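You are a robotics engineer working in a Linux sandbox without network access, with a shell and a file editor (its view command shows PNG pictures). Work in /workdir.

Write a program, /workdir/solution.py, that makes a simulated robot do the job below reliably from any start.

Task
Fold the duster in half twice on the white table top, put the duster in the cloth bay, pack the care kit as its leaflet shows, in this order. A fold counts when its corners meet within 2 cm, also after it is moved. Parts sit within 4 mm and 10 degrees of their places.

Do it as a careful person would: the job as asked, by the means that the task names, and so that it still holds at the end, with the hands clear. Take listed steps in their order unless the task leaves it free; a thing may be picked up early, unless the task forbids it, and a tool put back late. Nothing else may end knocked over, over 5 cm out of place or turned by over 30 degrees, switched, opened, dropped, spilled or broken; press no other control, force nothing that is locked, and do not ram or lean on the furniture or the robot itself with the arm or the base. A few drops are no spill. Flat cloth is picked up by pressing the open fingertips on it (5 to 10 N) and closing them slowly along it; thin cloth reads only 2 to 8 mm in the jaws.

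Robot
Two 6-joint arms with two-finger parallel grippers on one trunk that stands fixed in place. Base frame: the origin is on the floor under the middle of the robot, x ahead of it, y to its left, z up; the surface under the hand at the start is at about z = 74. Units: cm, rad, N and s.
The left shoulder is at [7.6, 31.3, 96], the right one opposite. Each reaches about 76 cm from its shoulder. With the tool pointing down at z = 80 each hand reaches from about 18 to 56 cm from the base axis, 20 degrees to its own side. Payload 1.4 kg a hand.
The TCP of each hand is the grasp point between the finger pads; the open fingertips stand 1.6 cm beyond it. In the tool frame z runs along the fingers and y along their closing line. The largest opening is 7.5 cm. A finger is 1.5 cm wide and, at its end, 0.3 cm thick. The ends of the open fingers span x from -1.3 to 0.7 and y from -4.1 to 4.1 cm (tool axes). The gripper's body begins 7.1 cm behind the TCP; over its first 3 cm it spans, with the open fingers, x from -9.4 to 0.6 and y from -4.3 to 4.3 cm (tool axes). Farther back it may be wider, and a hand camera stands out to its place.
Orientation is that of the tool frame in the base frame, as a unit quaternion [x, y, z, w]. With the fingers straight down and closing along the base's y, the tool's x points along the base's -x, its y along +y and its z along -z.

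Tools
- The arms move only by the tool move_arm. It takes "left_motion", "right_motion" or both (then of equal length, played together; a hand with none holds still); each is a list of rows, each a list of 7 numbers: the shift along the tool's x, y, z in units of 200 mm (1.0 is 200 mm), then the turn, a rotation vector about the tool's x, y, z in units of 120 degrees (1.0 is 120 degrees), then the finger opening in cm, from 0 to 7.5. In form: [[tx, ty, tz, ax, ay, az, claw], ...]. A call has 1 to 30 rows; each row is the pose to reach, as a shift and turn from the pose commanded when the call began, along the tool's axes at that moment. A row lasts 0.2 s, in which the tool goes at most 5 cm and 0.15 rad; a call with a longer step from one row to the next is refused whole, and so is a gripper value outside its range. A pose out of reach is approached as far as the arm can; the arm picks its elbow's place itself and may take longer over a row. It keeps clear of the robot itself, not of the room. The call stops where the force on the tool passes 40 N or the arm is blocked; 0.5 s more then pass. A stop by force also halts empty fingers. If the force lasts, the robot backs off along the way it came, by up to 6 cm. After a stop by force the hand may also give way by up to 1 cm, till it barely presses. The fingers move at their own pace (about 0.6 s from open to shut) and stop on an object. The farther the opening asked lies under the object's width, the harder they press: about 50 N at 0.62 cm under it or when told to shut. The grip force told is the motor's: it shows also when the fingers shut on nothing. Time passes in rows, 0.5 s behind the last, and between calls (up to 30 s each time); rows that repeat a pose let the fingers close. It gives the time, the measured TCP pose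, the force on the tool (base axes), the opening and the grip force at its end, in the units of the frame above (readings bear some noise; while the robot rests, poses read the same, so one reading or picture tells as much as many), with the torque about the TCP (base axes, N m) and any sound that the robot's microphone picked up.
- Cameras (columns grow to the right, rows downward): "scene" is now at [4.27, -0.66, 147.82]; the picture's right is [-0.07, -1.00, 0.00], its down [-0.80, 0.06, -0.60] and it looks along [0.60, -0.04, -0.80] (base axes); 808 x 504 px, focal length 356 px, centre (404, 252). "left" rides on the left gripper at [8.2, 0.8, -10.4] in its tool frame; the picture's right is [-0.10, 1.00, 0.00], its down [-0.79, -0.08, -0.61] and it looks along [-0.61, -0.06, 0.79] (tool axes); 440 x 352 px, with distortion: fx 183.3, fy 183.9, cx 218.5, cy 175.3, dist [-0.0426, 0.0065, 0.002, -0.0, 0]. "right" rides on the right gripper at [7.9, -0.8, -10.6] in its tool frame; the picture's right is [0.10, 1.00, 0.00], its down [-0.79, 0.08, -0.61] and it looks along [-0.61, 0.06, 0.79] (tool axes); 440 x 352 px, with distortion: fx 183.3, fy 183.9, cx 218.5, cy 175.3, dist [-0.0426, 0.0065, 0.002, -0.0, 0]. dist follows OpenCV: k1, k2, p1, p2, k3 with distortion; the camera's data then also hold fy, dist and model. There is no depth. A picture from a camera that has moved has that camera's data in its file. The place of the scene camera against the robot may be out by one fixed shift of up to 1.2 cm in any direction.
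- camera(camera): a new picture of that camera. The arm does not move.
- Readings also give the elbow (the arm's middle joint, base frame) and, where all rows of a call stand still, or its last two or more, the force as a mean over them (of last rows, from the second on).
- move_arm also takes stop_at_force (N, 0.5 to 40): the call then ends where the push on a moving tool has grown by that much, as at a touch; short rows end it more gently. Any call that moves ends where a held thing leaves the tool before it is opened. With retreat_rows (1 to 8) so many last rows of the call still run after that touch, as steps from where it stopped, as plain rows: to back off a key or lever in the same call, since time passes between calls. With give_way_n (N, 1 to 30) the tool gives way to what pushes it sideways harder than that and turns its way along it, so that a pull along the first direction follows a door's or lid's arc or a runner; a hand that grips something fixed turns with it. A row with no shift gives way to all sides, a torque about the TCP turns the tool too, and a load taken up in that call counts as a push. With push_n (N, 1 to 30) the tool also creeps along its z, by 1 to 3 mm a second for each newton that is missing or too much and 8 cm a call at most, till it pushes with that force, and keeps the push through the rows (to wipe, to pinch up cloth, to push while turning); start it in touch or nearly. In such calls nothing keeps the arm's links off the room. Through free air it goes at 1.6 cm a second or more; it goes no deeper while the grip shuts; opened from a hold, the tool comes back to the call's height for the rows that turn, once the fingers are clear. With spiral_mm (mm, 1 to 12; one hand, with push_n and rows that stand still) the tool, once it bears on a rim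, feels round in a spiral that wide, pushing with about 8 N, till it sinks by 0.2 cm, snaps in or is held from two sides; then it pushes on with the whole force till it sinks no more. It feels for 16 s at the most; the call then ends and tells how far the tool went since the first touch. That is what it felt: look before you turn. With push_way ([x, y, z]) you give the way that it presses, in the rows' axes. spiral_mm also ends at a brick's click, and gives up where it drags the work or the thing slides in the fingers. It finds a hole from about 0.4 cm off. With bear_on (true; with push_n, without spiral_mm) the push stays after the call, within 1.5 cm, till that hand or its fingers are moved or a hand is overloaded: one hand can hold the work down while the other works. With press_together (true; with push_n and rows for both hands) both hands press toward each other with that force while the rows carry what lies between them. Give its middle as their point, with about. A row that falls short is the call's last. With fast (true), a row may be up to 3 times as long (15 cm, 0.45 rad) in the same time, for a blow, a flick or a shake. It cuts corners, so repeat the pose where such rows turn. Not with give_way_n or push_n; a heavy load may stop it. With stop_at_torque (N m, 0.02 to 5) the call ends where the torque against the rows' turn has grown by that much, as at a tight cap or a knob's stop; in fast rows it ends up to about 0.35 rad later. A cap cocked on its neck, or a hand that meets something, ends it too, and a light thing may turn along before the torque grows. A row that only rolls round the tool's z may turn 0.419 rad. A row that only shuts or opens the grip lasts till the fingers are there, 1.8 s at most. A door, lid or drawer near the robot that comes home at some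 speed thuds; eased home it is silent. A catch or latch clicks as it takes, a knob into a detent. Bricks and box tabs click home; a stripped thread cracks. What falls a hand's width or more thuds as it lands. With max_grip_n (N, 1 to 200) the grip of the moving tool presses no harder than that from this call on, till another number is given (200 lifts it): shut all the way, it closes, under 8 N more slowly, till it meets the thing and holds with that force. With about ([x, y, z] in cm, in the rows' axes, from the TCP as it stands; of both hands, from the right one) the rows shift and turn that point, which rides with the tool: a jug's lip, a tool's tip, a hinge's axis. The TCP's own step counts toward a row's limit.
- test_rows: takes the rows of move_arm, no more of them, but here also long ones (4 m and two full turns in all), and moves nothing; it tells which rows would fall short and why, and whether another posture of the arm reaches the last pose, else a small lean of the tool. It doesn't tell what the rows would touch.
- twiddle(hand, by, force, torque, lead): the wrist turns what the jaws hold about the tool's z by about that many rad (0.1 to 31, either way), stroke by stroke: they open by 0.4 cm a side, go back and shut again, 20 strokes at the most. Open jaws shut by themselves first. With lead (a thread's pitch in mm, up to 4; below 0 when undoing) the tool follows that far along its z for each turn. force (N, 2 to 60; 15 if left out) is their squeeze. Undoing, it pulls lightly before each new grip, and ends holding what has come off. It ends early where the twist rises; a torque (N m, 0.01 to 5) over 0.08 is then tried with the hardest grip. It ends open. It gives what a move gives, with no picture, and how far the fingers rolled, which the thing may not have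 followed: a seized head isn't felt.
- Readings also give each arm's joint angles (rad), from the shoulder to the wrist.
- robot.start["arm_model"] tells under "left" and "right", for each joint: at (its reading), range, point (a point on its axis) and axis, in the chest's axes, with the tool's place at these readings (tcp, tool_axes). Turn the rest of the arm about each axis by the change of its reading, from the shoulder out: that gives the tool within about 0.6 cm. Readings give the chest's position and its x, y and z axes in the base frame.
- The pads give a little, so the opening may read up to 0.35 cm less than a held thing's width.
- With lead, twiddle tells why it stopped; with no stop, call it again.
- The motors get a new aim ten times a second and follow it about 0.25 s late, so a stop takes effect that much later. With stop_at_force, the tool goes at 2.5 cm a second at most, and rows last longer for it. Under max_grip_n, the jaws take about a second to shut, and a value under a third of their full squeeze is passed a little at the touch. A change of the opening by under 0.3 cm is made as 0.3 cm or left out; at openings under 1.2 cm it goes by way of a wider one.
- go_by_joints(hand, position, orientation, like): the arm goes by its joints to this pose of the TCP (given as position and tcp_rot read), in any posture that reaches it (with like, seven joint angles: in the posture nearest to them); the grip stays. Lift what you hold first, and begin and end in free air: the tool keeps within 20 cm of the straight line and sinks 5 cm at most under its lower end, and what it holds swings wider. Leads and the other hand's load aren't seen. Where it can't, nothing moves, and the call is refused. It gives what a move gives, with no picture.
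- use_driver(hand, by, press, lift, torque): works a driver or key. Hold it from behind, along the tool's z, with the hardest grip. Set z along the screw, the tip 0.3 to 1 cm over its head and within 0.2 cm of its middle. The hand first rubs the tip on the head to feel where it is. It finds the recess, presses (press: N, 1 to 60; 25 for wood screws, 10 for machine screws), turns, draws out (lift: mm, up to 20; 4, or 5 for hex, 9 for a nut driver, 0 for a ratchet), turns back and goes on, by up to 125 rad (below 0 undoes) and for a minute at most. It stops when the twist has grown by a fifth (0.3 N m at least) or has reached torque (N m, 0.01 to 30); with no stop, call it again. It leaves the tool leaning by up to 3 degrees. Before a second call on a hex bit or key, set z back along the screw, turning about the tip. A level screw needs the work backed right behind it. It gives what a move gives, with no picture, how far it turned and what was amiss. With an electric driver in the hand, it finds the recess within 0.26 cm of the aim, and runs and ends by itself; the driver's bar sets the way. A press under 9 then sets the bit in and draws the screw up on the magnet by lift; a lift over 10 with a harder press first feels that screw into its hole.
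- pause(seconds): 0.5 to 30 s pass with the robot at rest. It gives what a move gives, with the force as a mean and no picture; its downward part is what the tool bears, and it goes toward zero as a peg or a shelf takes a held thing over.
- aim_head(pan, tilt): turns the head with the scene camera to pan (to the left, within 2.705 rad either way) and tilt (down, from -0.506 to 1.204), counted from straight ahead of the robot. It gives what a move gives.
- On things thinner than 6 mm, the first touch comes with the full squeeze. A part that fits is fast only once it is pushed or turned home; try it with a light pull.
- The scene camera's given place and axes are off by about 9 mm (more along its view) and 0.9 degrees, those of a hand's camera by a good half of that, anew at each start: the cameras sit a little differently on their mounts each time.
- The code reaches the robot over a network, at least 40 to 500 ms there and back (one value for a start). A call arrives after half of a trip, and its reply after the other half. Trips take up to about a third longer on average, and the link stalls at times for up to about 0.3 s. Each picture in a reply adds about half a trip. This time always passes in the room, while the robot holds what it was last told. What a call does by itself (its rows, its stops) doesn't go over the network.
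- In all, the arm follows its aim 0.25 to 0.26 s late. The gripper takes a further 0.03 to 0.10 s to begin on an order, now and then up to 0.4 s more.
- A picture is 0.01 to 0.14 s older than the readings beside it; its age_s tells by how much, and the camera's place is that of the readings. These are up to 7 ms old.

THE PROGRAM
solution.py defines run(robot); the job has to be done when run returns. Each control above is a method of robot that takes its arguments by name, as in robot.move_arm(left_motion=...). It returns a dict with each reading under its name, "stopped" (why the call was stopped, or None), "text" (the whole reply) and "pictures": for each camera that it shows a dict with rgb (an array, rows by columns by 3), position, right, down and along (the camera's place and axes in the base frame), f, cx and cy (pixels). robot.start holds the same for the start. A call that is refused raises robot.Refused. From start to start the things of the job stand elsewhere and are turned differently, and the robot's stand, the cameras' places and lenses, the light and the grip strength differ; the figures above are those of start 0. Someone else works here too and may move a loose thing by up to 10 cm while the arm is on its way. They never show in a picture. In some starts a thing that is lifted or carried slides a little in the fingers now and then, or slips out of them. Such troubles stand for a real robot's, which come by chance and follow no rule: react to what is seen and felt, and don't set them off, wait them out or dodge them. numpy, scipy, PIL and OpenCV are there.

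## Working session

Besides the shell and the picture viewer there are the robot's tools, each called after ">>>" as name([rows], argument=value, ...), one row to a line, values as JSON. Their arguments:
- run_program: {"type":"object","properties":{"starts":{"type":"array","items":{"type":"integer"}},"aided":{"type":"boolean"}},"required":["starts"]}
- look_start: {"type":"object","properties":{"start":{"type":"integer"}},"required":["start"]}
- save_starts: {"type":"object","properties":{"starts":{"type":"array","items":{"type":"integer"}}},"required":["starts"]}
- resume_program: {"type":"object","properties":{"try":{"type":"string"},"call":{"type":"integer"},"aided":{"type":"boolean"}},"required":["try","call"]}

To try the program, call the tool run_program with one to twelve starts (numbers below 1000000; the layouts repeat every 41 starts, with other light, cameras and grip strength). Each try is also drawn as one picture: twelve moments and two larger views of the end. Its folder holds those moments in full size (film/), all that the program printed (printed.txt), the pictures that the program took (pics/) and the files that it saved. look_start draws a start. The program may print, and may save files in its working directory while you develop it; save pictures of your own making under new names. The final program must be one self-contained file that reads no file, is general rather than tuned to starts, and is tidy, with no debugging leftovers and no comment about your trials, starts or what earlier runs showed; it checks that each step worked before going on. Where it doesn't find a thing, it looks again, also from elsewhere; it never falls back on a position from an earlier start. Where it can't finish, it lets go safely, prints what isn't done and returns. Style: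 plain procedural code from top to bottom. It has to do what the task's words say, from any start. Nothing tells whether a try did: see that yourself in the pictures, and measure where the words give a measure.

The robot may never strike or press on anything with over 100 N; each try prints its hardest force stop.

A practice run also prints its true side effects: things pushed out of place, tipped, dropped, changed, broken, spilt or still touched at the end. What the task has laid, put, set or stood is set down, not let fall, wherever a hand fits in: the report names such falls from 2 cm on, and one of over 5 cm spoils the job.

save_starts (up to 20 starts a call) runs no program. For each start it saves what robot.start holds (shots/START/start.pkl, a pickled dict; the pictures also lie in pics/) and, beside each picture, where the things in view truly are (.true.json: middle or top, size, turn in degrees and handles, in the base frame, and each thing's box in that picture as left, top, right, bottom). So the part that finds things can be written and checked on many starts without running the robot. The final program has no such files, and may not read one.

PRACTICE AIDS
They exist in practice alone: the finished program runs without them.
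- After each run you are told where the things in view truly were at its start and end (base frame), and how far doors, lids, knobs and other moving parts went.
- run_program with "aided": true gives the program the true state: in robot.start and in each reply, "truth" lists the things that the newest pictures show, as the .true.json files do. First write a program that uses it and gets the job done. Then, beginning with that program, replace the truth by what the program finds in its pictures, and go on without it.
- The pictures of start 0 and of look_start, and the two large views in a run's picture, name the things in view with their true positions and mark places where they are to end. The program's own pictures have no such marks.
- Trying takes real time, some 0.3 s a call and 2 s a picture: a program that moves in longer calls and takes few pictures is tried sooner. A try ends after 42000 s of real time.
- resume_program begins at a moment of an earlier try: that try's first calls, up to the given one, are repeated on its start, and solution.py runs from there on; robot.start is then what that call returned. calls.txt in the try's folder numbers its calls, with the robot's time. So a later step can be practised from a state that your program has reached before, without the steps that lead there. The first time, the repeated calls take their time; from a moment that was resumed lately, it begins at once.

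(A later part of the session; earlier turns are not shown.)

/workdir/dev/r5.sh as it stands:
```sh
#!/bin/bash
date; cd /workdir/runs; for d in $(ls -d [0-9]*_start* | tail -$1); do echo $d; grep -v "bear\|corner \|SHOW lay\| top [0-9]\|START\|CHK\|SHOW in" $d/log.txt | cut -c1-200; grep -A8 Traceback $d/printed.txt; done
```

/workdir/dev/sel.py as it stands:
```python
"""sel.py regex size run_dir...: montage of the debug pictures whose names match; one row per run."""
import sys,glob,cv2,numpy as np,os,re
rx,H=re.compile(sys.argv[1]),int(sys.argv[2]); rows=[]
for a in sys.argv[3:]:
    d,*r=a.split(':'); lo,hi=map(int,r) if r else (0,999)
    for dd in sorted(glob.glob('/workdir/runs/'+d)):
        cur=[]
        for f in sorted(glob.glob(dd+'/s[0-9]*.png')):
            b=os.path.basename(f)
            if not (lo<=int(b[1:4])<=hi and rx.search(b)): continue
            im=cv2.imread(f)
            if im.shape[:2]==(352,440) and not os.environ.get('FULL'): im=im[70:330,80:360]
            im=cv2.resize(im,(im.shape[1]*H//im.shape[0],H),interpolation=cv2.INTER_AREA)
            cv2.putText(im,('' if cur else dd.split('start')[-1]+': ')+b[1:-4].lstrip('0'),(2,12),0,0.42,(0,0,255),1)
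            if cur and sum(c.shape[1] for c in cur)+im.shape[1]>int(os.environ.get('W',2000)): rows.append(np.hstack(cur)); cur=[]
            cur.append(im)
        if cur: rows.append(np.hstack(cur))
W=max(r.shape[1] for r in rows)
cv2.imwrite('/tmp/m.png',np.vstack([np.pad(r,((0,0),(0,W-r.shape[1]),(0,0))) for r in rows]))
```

>>> resume_program(try="205_start70", call=347, aided=true)

```text
start 70: the program ran to its end; ended at 583 s after 42 calls; force stops 0; side effects: none; picture: runs/208_start70/film.png
truly, at the start (base frame, cm): duster middle [44.6, 5.1, 76.0], its own corners [[39.4, 4.4, 74.1], [42.4, -6.0, 74.1], [38.4, 2.6, 78.0], [48.4, 17.6, 74.1]], 21% lying open; cloth bay top [44.5, -29.5, 74.4], turned -90.0 degrees; worktop oil bottle middle [39.5, 31.3, 79.6], turned 155.0 degrees; green beeswax tin middle [51.8, 22.6, 76.3], turned 132.0 degrees; touch up pot middle [43.8, 52.3, 76.9], turned 64.0 degrees; cork block middle [52.3, 42.6, 77.7], turned -66.0 degrees; brown filler stick middle [21.3, 33.2, 77.0], turned -162.0 degrees; white filler stick middle [36.5, 38.0, 77.0], turned 56.0 degrees; black filler stick middle [27.0, 10.7, 77.0], turned -75.0 degrees; yellow filler stick middle [53.6, 52.4, 77.0], turned 89.0 degrees; care kit caddy middle [38.1, -29.5, 75.7], turned -90.0 degrees
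truly, at the end (base frame, cm): duster middle [42.5, 4.4, 74.2], its own corners [[28.3, -10.0, 75.2], [28.2, 18.7, 74.9], [56.4, 18.8, 75.1], [56.8, -9.5, 75.0]], 99% lying open; white table top top [51.0, 3.0, 74.0], turned -90.0 degrees; cloth bay top [45.5, -29.5, 74.4], turned -90.0 degrees; worktop oil bottle middle [31.9, 46.9, 79.6], turned -172.0 degrees; green beeswax tin middle [45.4, 34.7, 76.3], turned 154.0 degrees; touch up pot middle [43.8, 52.3, 76.9], turned 64.0 degrees; cork block middle [52.3, 42.6, 77.7], turned -66.0 degrees; brown filler stick middle [21.3, 33.2, 77.0], turned -162.0 degrees; white filler stick middle [36.5, 38.0, 77.0], turned 56.0 degrees; black filler stick middle [42.5, 43.6, 77.0], turned 21.0 degrees; yellow filler stick middle [53.6, 52.4, 77.0], turned 89.0 degrees; care kit caddy middle [39.2, -29.5, 75.7], turned -90.0 degrees; folded shorts middle [36.0, 83.8, 76.4], turned -89.0 degrees; folded shorts middle [35.4, 82.9, 74.8], turned -91.0 degrees
```

```bash
cd /workdir/dev; ./r5.sh 1;  W=1900 python3 sel.py 'before|swept|pressed|later|loop' 300 '208*'
```

```text
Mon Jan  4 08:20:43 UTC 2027
208_start70
 511.9 EAR before right tip [4.73 0.17 5.36] [-1.0, -0.9, 0.5] [[2.3, 0.7, 1.1]]
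 515.3 level 74.81 right p [53.06 -5.02 76.31] aim [51.99 -5.41 74.29] F [1.1, -0.5, 1.1] T [-0.02, 0.04, 0.01] gap 0.0 34.2 None
 519.3 EAR swept right tip [ 0.82 -0.41  2.25] [-4.1, -2.2, -0.3] [[2.2, 0.9, 1.1]]
 521.2 EAR pressed right tip [ 0.72 -0.55  0.9 ] [-0.2, 0.8, 0.3] [[2.2, 0.9, 1.1]]
 523.0 EAR free1_0 right tip [ 1.39 -0.07  5.79] [1.7, 0.4, 0.5] [[2.2, 0.9, 1.1]]
 524.2 EAR before right tip [ 5.62 -0.03  6.01] [4.0, 1.6, 0.1] [[2.5, 1.0, 1.1]]
 527.9 level 74.86 right p [52.97 -5.16 76.36] aim [51.96 -5.82 74.03] F [2.7, 1.1, 3.1] T [-0.01, 0.12, 0.03] gap 0.0 34.6 None
 531.6 EAR swept right tip [ 0.79 -0.07  1.3 ] [-1.8, -0.5, -0.1] [[0.6, 1.3, 0.8]]
 533.7 EAR pressed right tip [ 0.68 -0.22  0.68] [0.3, 0.2, 4.6] [[0.4, 1.4, 0.1]]
 549.4 EAR held right tip [ 0.68 -0.22  0.68] [-0.7, 0.8, 3.6] [[0.4, 1.4, 0.1]]
 551.2 EAR free1_15 right tip [1.34 0.36 4.76] [0.0, -0.6, 0.2] [[1.0, 1.8, 1.1]]
 552.4 EAR before right tip [ 5.54 -0.14  5.04] [3.5, 2.2, 0.1] [[1.0, 0.8, 1.1]]
 555.8 level 74.78 right p [52.77 -5.76 76.31] aim [51.91 -6.15 74.42] F [-0.1, -0.3, 1.8] T [0.01, 0.0, 0.05] gap 0.0 34.3 None
 559.6 EAR swept right tip [ 0.76 -0.1   1.54] [-2.4, -1.2, 0.2] [[0.5, 0.7, 0.7]]
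 562.4 EAR pressed right tip [ 0.51 -0.9   0.65] [-0.4, 0.2, 8.4] [[0.0, -0.1, -0.1]]
 564.6 EAR free3_0 right tip [1.27 0.35 5.  ] [-3.8, -1.6, -1.0] [[0.5, 0.5, 0.9]]
 576.4 EAR later right tip [5.37 0.29 5.27] [1.0, 0.8, -0.1] [[0.5, 0.5, 0.9]]
```

View /tmp/m.png

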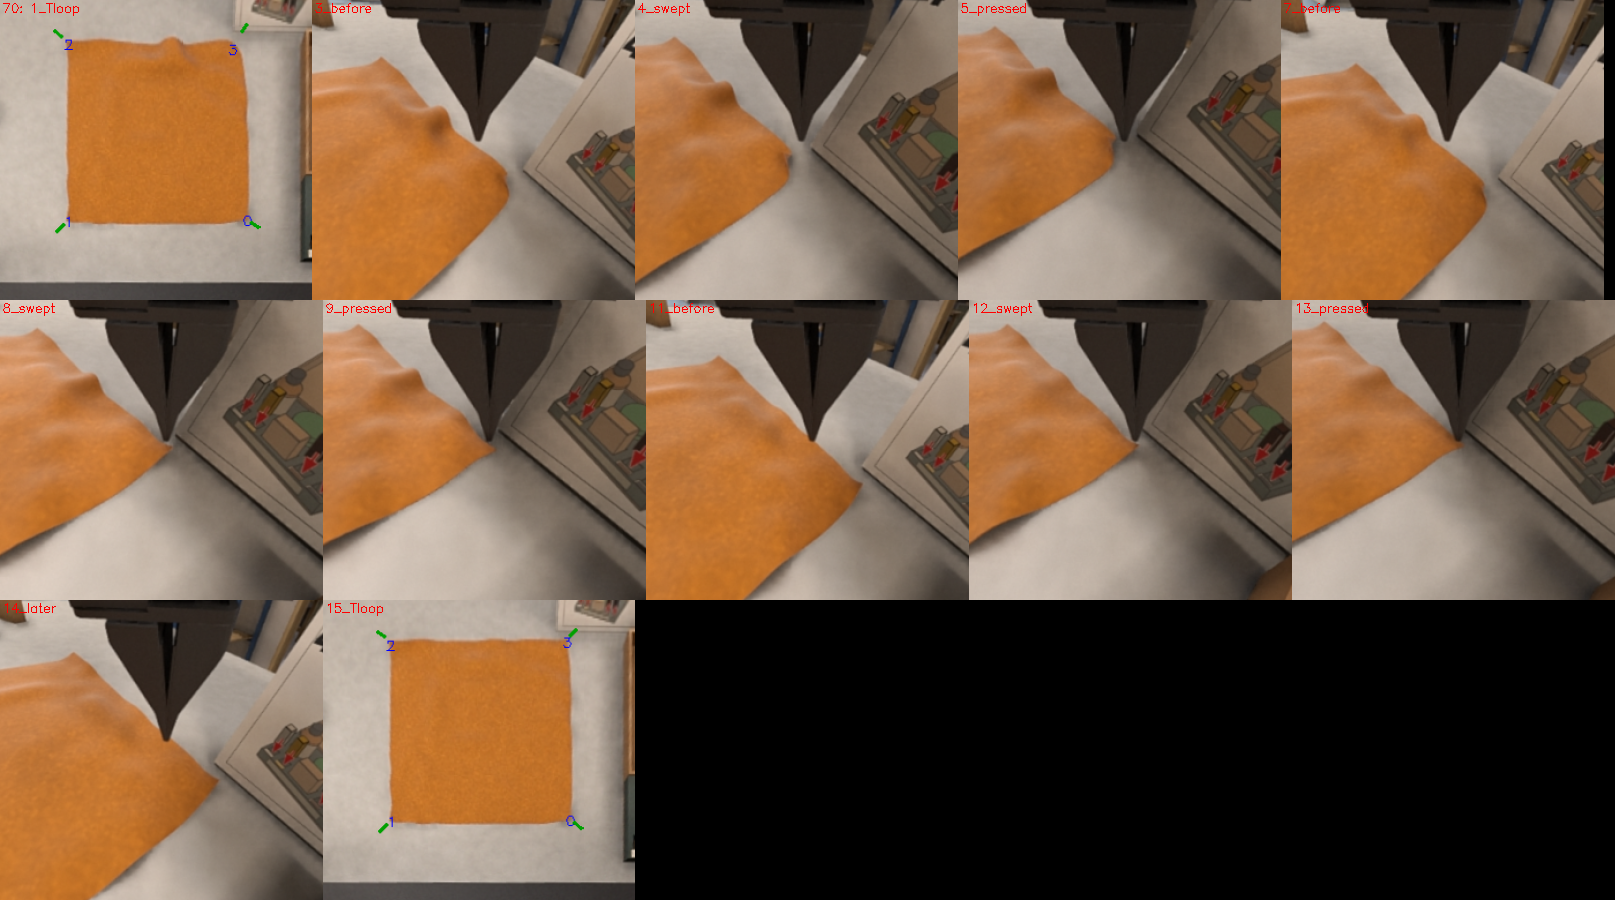

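```bash
cd /workdir/dev; python3 s2.py '205*' | cut -c1-900; python3 t39.py '205*' | cut -c1-200
```

```text
48: 12=21 T 15=56 U 19=63 E 27=75 E f FOLDED@473 (0.2 0.5 0.8) (0.3 -0.3 0.5) True 47=51 48=51 TURNED(0.6 1.2) REL 4.2 65=26 PACKET(4.1) rej(1.2 2.3 4.1) 66=26 T 69=37 U 72=37 U arm! lost:take_up 77=36 U 82=79 E arm! lost:take_up 86=79 E 93=76 E f 103=87 E f FOLDED@1109 (2.7 -0.7 0.0) (1.0 -0.4 1.0) False 123=53 rej(1.5 2.8 29.1) unf 130=71 E 138=75 E f 148=74 E 156=72 E f 166=73 E 174=71 U 177=54 U 181=77 E 189=65 U 192=82 E 198=97 E 206=89 E f 216=99 E f 226=97 E f 236=85 E f 246=89 E 254=88 E 262=98 E 271=99 E 279=98 E 286=98 E 294=98 E 302=98 E 310=96 E 318=100 E 326=98 E f 336=100 E 344=98 E f 354=100 E 362=97 E f 372=99 force!
50: 16=21 T 19=63 U 22=75 E 30=98 E f FOLDED@539 (0.2 0.2 0.4) (-0.3 -0.6 0.5) True 50=52 51=52 TURNED(0.5 0.7) REL 2.2 68=27 PACKET(2.2) 69=27 PACKET(2.2) 73=26 BAY(2.2)@729 rej(0.3 1.1 2.2) 74=26 T 77=43 U 80=62 E 88=97 E f FOLDED@1008 (-0.2 -1.8 0.4) (-0.8 0.1 0.4) False 108=51 rej(0.9 1.9 29.1) unf 115=88 E f 125=98 E 133=100 E f FOLDED@1310 (0.5 -1.0 0.3) (-0.3 0.0 0.2) True 153=53 154=52 TURNED(0.4 0.7) REL 1.8 171=26 PACKET(1.8) 172=26 PACKET(1.8) 176=26 BAY(2.5)@1504 rej(0.6 0.8 2.5) 180=26 T 183=32 U 186=44 U 189=60 U 192=74 E 200=96 E 207=98 E 215=98 E 222=97 E 230=98 E 238=98 E 246=88 E 253=98 E 263=88 E 271=85 E 279=98 E 286=99 E 293=100 E 301=99 E f 311=99 E 319=88 E 327=99
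53: 18=23 T 21=36 N 23=83 E f FOLDED@509 (2.6 -1.8 0.0) (0.3 -0.8 0.3) False 43=51 rej(0.9 3.2 29.7) unf 49=81 E 56=99 E f FOLDED@730 (1.8 -1.0 0.0) (0.6 -0.9 0.5) True 76=52 77=51 TURNED(1.2 1.6) REL 1.9 94=27 PACKET(1.9) 95=27 PACKET(2.0) 99=26 BAY(1.7)@921 rej(0.4 0.7 1.7) 100=26 T 103=45 U 107=74 E 115=96 E f FOLDED@1228 (0.4 -0.3 0.5) (0.6 -0.6 0.6) True 135=49 136=51 TURNED(0.5 1.1) REL 1.2 153=25 PACKET(1.2) 154=26 PACKET(1.3) 158=26 BAY(0.8)@1417 rej(0.3 0.4 0.8) 159=26 T 162=48 U 165=75 E 173=88 E 181=99 E 187=87 E f 197=99 E 205=88 E f FOLDED@1959 (0.7 -0.2 0.2) (-0.7 0.4 1.0) False 225=51 rej(0.8 1.3 29.3) unf 232=81 E f 242=86 E f FOLDED@2191 (0.2 0.6 0.2) (-0.8 0.3 0.8) False 262=51 rej(0.7 1.2 29.4) unf 269=39 U 274=49 N 276=41 T 279=43 T 282=56 Et arm! lost:take_up 286=56 Et arm! lost:take_up 290=56 Et arm! lost:take_up 294=56 N 296=47 U arm! lost:take_up 301=44 U 304=79 U
58: 8=21 T 11=31 N 13=35 U lost:turn_out 16=38 T 19=31 T 22=30 T 25=28 T 28=23 T 31=25 T 34=32 T 37=35 N 39=49 T 42=72 E 50=97 E 58=84 E 66=97 E 74=97 E 82=96 E 89=96 E 97=97 E 105=87 E 112=93 E 120=98 E 128=96 E 136=98 E 143=98 E 151=98 E 159=98 E 166=99 E 173=98 E 180=97 E 187=97 E 194=97 E 202=100 E 210=88 E 218=99 E 226=98 E 233=99 E 241=98 E 248=100 E 256=99 E 263=100 E 271=88 E 278=98
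59: 8=24 T 11=46 T 14=42 U ?! 17=74 E 23=92 E f FOLDED@412 (0.6 -0.1 0.9) (0.0 0.4 0.6) True 43=51 44=50 TURNED(0.8 0.9) REL 1.3 61=26 PACKET(1.3) 62=27 PACKET(1.5) 66=25 BAY(1.7)@583
60: 12=21 T 15=43 U 20=43 N 22=40 T 25=30 T 28=51 U 31=72 U 34=72 E 41=98 E 50=82 E f 60=81 E 69=88 E f 79=100 E f 89=89 E f 98=100 E 106=91 E f FOLDED@1649 (0.2 -0.5 0.4) (-0.5 -0.7 0.4) True 126=51 127=51 TURNED(0.3 0.9) REL 2.1 145=25 PACKET(2.1) 146=25 PACKET(2.2) 150=25 BAY(2.8)@1886 force!
61: 8=21 T 11=42 U 14=57 U arm! lost:turn_out 17=38 N 19=53 U 22=76 E 30=86 E 38=87 E f FOLDED@598 (0.1 -0.7 0.0) (0.2 0.1 1.3) False 58=51 rej(0.7 1.3 29.5) unf 66=84 E f FOLDED@772 (-0.3 -0.8 1.7) (0.2 -0.1 0.1) True 86=52 87=51 TURNED(0.1 1.9) REL 14.5 104=27 PACKET(14.5) 105=28 PACKET(14.3) rej(0.4 0.9 14.3) 106=28 T 109=27 T 112=32 N 114=43 U 117=56 N 119=68 U 122=77 E 130=85 E f FOLDED@1354 (-0.2 -2.2 0.1) (0.0 -0.4 0.2) False 150=51 rej(0.4 2.2 29.1) unf 157=85 E f 167=88 E 174=100 E f 184=89 E f FOLDED@1724 (0.0 -0.7 0.2) (-0.1 -0.1 0.7) True 204=51 205=51 TURNED(0.5 0.6) REL 1.6 222=27 PACKET(1.6) 223=27 PACKET(1.7) 227=27 BAY(1.3)@1900
63: 10=22 T 13=52 U 16=74 E 24=97 E f FOLDED@497 (0.0 0.5 0.2) (0.1 0.0 0.4) True 44=52 45=51 TURNED(0.5 0.6) REL 1.0 62=27 PACKET(1.0) 63=27 PACKET(1.1) 67=26 BAY(0.8)@698 rej(0.2 0.4 0.8) 71=26 T 74=26 T 77=32 T 80=60 Et 88=85 E 96=88 E f 106=85 E 114=88 E f 124=85 U 127=67 E 135=96 E f FOLDED@1602 (0.4 0.0 0.7) (-0.3 0.2 0.3) True 155=50 156=50 TURNED(0.4 0.8) REL 1.4 173=26 PACKET(1.4) 174=27 PACKET(1.5) 178=25 BAY(1.0)@1807
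66: 14=21 T 17=38 N 19=34 U 22=32 T 25=21 T 28=28 T 31=35 U arm! 35=49 T 38=46 U 41=52 U 44=69 U 47=57 Et 56=80 E 63=99 E f 73=98 E 81=99 E f FOLDED@1340 (-5.8 -0.5 0.2) (-5.5 -0.8 1.2) False 101=46 rej(5.7 5.8 29.9) unf 109=86 N 111=69 U 114=62 E 122=85 E f FOLDED@1700 (-0.5 -2.1 1.2) (-0.2 -0.7 0.6) True 142=51 143=51 TURNED(0.9 2.4) REL 2.4 160=26 PACKET(2.4) rej(0.7 0.9 2.4) 161=26 T 164=37 N 166=63 E 174=81 E 182=84 E f 192=91 E f 202=85 E f 212=87 E 220=80 E 228=85 E 235=99 E f 244=85 E 251=94 E f 261=85 N 263=80 E 270=85 E 278=86 E f 288=84
68: 8=21 T 11=21 N 13=45 U arm! lost:take_up 17=43 U 20=32 T 23=52 U 26=52 N 28=43 U 31=59 U arm! lost:turn_out 34=37 N 36=24 T 39=36 T 42=40 U arm! lost:take_up 45=41 U 49=35 N 51=20 T 54=27 T 57=25 N 59=23 T 62=21 N 64=22 T 67=27 T 70=32 T 73=31 U 76=79 E 83=89 E 91=98 E f FOLDED@1727 (-3.2 -4.3 1.4) (-0.1 -0.7 0.7) False 111=51 rej(1.0 5.5 29.4) unf 118=82 E f 128=85 E 137=87 E 145=99 E 153=89 E f FOLDED@2117 (0.1 -0.4 0.0) (-0.4 0.8 1.2) False 173=52 rej(0.4 1.5 29.1) unf 181=38 N 183=34 U 187=32 T 190=24 T 193=45 U 196=80 E 204=72 N 206=55 U 209=56 Et 217=77 E 223=90 E 230=94
69: 6=23 T 9=43 U 12=66 E 20=96 E f 30=100 E f 40=100 E f FOLDED@617 (0.2 -0.2 1.2) (-0.1 0.0 0.8) True 60=52 61=51 TURNED(0.9 1.3) REL 6.6 78=24 PACKET(6.6) rej(0.4 1.4 6.6) 79=24 T 82=27 T 85=31 T 88=48 U 91=59 U 94=47 T 97=45 N 99=72 U 102=57 U 106=56 U 109=43 N 111=49 U arm! 116=38 N 118=23 T 121=28 N 123=30 T 126=28 N 128=27 T 131=42 N 133=32 T 136=34 U 141=45 T 144=50 Et 152=82 E 159=93 U 162=76 E 170=82 E 177=95 E f 186=95 E 194=80 E f 204=91
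70: 8=21 T 11=38 U 14=56 N 16=47 U arm! 19=50 N 21=63 U 24=70 E 32=97 E f 42=87 E 50=88 E f 60=88 E f FOLDED@776 (1.1 0.1 0.5) (0.9 0.9 0.9) True 80=50 81=50 TURNED(1.1 1.7) REL 2.6 98=27 PACKET(2.6) 99=27 PACKET(2.5) 103=26 BAY(3.0)@947
48  28 0.75 0.82 0.76  [ 0.  28.7] 28.700000 true [43.7 14.1  0.1] [ 43.  -14.1   0.5]  (0.2 0.5 0.8) (0.3 -0.3 0.5) True
48  94 0.76 0.68 0.81  [ 0.3 27.5] 27.501636 true [42.8 14.8  0.1] [ 42.8 -13.9   1.6] ABORT
48 104 0.87 0.77 0.78  [-0.1 28.2] 28.200177 true [43.4 13.7  0.1] [ 42.8 -14.8   1.7]  (2.7 -0.7 0.0) (1.0 -0.4 1.0) False
48 139 0.75 0.65 0.55  False 0.0  true [40.4 13.8  0.1] [ 38.1 -15.5   0.1] ABORT
48 157 0.72 0.59 0.55  False 0.0  true [39.8 13.   0.1] [ 37.7 -15.2   0.1] ABORT
48 207 0.89 0.80 0.69  [-0.1 28.7] 28.700174 true [42.7 15.1  1.3] [ 42.8 -13.2   1.3] ABORT
48 217 0.99 0.70 0.80  [ 0.1 28.7] 28.700174 true [42.9 14.4  0.1] [ 43.  -14.5   0.4] ABORT
48 227 0.97 0.75 0.66  [ 2.8 29.5] 29.632583 true [44.7 13.2  1.2] [ 42.3 -15.2   1.8] ABORT
48 237 0.85 0.60 0.72  [-2.2 28.1] 28.185989 true [40.2 16.3  0.1] [ 43.1 -12.3   1.1] ABORT
48 327 0.98 0.81 0.69  [ 1.8 30.1] 30.153772 true [42.8 14.5  1. ] [ 40.2 -13.9   1.7] ABORT
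48 345 0.98 0.80 0.66  [ 1.7 30. ] 30.048128 true [42.8 14.7  1.2] [ 40.4 -13.7   1.8] ABORT
48 363 0.97 0.79 0.69  [ 2.3 29.6] 29.689223 true [42.9 14.8  1.1] [ 40.  -13.5   1.8] ABORT
50  31 0.98 0.80 0.81  [-0.3 28.5] 28.501578 true [41.7 14.2  1.1] [ 42.  -13.8   1.3]  (0.2 0.2 0.4) (-0.3 -0.6 0.5) True
50  89 0.97 0.77 0.75  [-0.6 29.5] 29.506101 true [43.  16.5  0.3] [ 44.4 -11.9   0.1]  (-0.2 -1.8 0.4) (-0.8 0.1 0.4) False
50 116 0.88 0.55 0.79  False 0.0  true [38.5 11.7  0.1] [ 42.9 -13.6   1. ] ABORT
50 134 1.0 0.78 0.81  [-0.9 29.7] 29.713633 true [42.  14.8  0.1] [ 42.9 -13.6   0.7]  (0.5 -1.0 0.3) (-0.3 0.0 0.2) True
50 302 0.99 0.74 0.64B  [ 0.5 29.7] 29.704208 true [42.2 14.4  0.6] [ 40.4 -12.8   1.6] ABORT
53  24 0.83 0.80 0.82  [-0.8 28.6] 28.611186 true [41.7 14.5  0.1] [ 42.4 -14.    0.3]  (2.6 -1.8 0.0) (0.3 -0.8 0.3) False
53  57 0.99 0.81 0.82  [-0.4 28.9] 28.902768 true [41.8 15.   0.3] [ 42.3 -13.6   0.4]  (1.8 -1.0 0.0) (0.6 -0.9 0.5) True
53 116 0.96 0.78 0.80  [-0.3 28.9] 28.901557 true [41.1 15.4  1.3] [ 42.  -13.    0.7]  (0.4 -0.3 0.5) (0.6 -0.6 0.6) True
53 188 0.87 0.76 0.78  [ 1.4 29.6] 29.633089 true [43.7 12.3  0.8] [ 42.2 -16.3   0.5] ABORT
53 206 0.88 0.76 0.82  [-0.2 29.3] 29.300682 true [41.8 14.4  0.8] [ 42.1 -14.3   0.5]  (0.7 -0.2 0.2) (-0.7 0.4 1.0) False
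53 233 0.81 0.77 0.62B  [-0.3 29.4] 29.401530 true [41.  15.2  0.8] [ 41.  -13.1   1.8] ABORT
53 243 0.86 0.74 0.82  [-0.8 29.1] 29.110994 true [41.6 14.6  0.7] [ 42.4 -13.8   0.4]  (0.2 0.6 0.2) (-0.8 0.3 0.8) False
59  24 0.92 0.81 0.76  [-0.3 28.8] 28.801562 true [47.5 14.6  0.1] [ 47.2 -14.1   0.2]  (0.6 -0.1 0.9) (0.0 0.4 0.6) True
60  51 0.82 0.77 0.59B  [ 0.  29.2] 29.200000 true [42.1 15.5  0.3] [ 40.8 -11.9   0.1] ABORT
60  70 0.88 0.80 0.64B  [ 0.  29.4] 29.4  true [44.1 15.7  0.7] [ 43.1 -12.1   0.2] ABORT
60  80 1.0 0.64 0.81  [-0.6 29.7] 29.706059 true [43.9 14.3  1.4] [ 44.3 -14.1   0.1] ABORT
60  90 0.89 0.80 0.67B  [-0.2 29.7] 29.700673 true [44.3 15.1  0.1] [ 43.7 -12.7   0.1] ABORT
60 107 0.91 0.81 0.76  [-0.1 29.9] 29.900167 true [44.3 15.4  0.7] [ 44.3 -12.8   0.1]  (0.2 -0.5 0.4) (-0.5 -0.7 0.4) True
61  39 0.87 0.78 0.80  [-0.8 29.6] 29.610808 true [41.7 19.5  1.5] [43.2 -9.1  0.1]  (0.1 -0.7 0.0) (0.2 0.1 1.3) False
61  67 0.84 0.81 0.79  [-0.3 29.2] 29.201541 true [42.1 19.2  0.1] [42.1 -9.7  1.5]  (-0.3 -0.8 1.7) (0.2 -0.1 0.1) True
61 131 0.85 0.75 0.80  [-0.6 29.4] 29.406121 true [42.1 20.6  0.3] [42.9 -8.2  1.1]  (-0.2 -2.2 0.1) (0.0 -0.4 0.2) False
61 158 0.85 0.63B 0.81  [-0.4 29.1] 29.102749 true [40.4 16.7  0.1] [ 42.7 -10.3   0.1] ABORT
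61 175 1.0 0.76 0.81  [-1.5 29.1] 29.138634 true [41.8 19.1  0.1] [43.  -9.4  0.1] ABORT
61 185 0.89 0.81 0.82  [ 0.1 29.7] 29.700168 true [42.5 19.5  0.7] [42.7 -9.8  0.6]  (0.0 -0.7 0.2) (-0.1 -0.1 0.7) True
63  25 0.97 0.76 0.81  [-0.1 29.4] 29.400170 true [42.  14.4  0.9] [ 42.9 -14.    0.1]  (0.0 0.5 0.2) (0.1 0.0 0.4) True
63  97 0.88 0.80 0.55  False 0.0  true [42.1 14.   1.1] [ 39.7 -14.8   1.9] ABORT
63 115 0.88 0.78 0.68  [ 2.3 29.2] 29.290442 true [42.2 13.7  0.8] [ 40.1 -15.2   1.7] ABORT
63 136 0.96 0.80 0.82  [ 0.  29.3] 29.3  true [42.2 14.8  0.9] [ 43.2 -13.9   0.3]  (0.4 0.0 0.7) (-0.3 0.2 0.3) True
66  64 0.99 0.77 0.68B  [ 1.8 29.6] 29.654679 true [43.1 12.9  0.8] [ 39.8 -13.7   0.1] ABORT
66  82 0.99 0.81 0.78  [ 0.3 29.6] 29.601520 true [41.3 15.1  0.7] [ 41.  -13.3   0.1]  (-5.8 -0.5 0.2) (-5.5 -0.8 1.2) False
66 123 0.85 0.81 0.79  [ 0.7 29.4] 29.408332 true [41.7 14.1  0.9] [ 40.5 -14.2   1.3]  (-0.5 -2.1 1.2) (-0.2 -0.7 0.6) True
66 183 0.84 0.78 0.55  False 0.0  true [41.1 13.2  1.1] [ 37.8 -14.5   1.6] ABORT
66 193 0.91 0.67 0.72  [ 2.3 29.9] 29.988331 true [40.1 10.8  1.1] [ 38.3 -16.3   0.8] ABORT
66 203 0.85 0.78 0.55  False 0.0  true [40.7 12.9  0.2] [ 37.4 -14.4   1.5] ABORT
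66 236 0.99 0.80 0.55  False 0.0  true [40.9 15.2  0.2] [ 37.8 -10.6   0.9] ABORT
66 252 0.94 0.78 0.55  False 0.0  true [40.1 14.   0.2] [ 35.9 -11.8   0.9] ABORT
66 279 0.86 0.77 0.55  False 0.0  true [40.6 12.9  1.2] [ 36.1 -14.3   2.2] ABORT
68  92 0.98 0.78 0.76  [ 0.2 29.2] 29.200684 true [41.9 15.7  0.3] [ 41.1 -12.8   1.3]  (-3.2 -4.3 1.4) (-0.1 -0.7 0.7) False
68 119 0.82 0.68 0.71  [ 3.3 29. ] 29.187154 true [41.2 11.7  0.8] [ 38.4 -17.1   0.6] ABORT
68 154 0.89 0.74 0.79  [-0.3 29. ] 29.001551 true [41.5 14.4  0.7] [ 41.2 -13.6   1.4]  (0.1 -0.4 0.0) (-0.4 0.8 1.2) False
69  21 0.96 0.71 0.80  [ 0.4 28.7] 28.702787 true [42.  14.9  0.1] [ 42.2 -13.1   0.3] ABORT
69  31 1.0 0.76 0.76  [ 2.4 29.9] 29.996166 true [44.2 12.9  1.3] [ 42.2 -16.2   0.8] ABORT
69  41 1.0 0.78 0.82  [ 0.  29.2] 29.200000 true [42.4 15.   0.1] [ 42.5 -13.7   0.5]  (0.2 -0.2 1.2) (-0.1 0.0 0.8) True
69 178 0.95 0.55 0.80  False 0.0  true [38.3 11.7  0.1] [ 42.2 -13.5   0.7] ABORT
69 195 0.8 0.55 0.81  False 0.0  true [38.1 11.8  0.1] [ 42.4 -13.4   0.7] ABORT
70  33 0.97 0.80 0.72B  [-0.5 29.4] 29.404251 true [42.7 19.2  1. ] [42.3 -8.7  1.3] ABORT
70  51 0.88 0.77 0.70  [-1.9 29.9] 29.960307 true [43.2 20.7  0.6] [44.2 -7.7  1.3] ABORT
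70  61 0.88 0.81 0.82  [-0.5 29.7] 29.704208 true [43.1 19.2  0.1] [43.3 -9.9  0.1]  (1.1 0.1 0.5) (0.9 0.9 0.9) True
```

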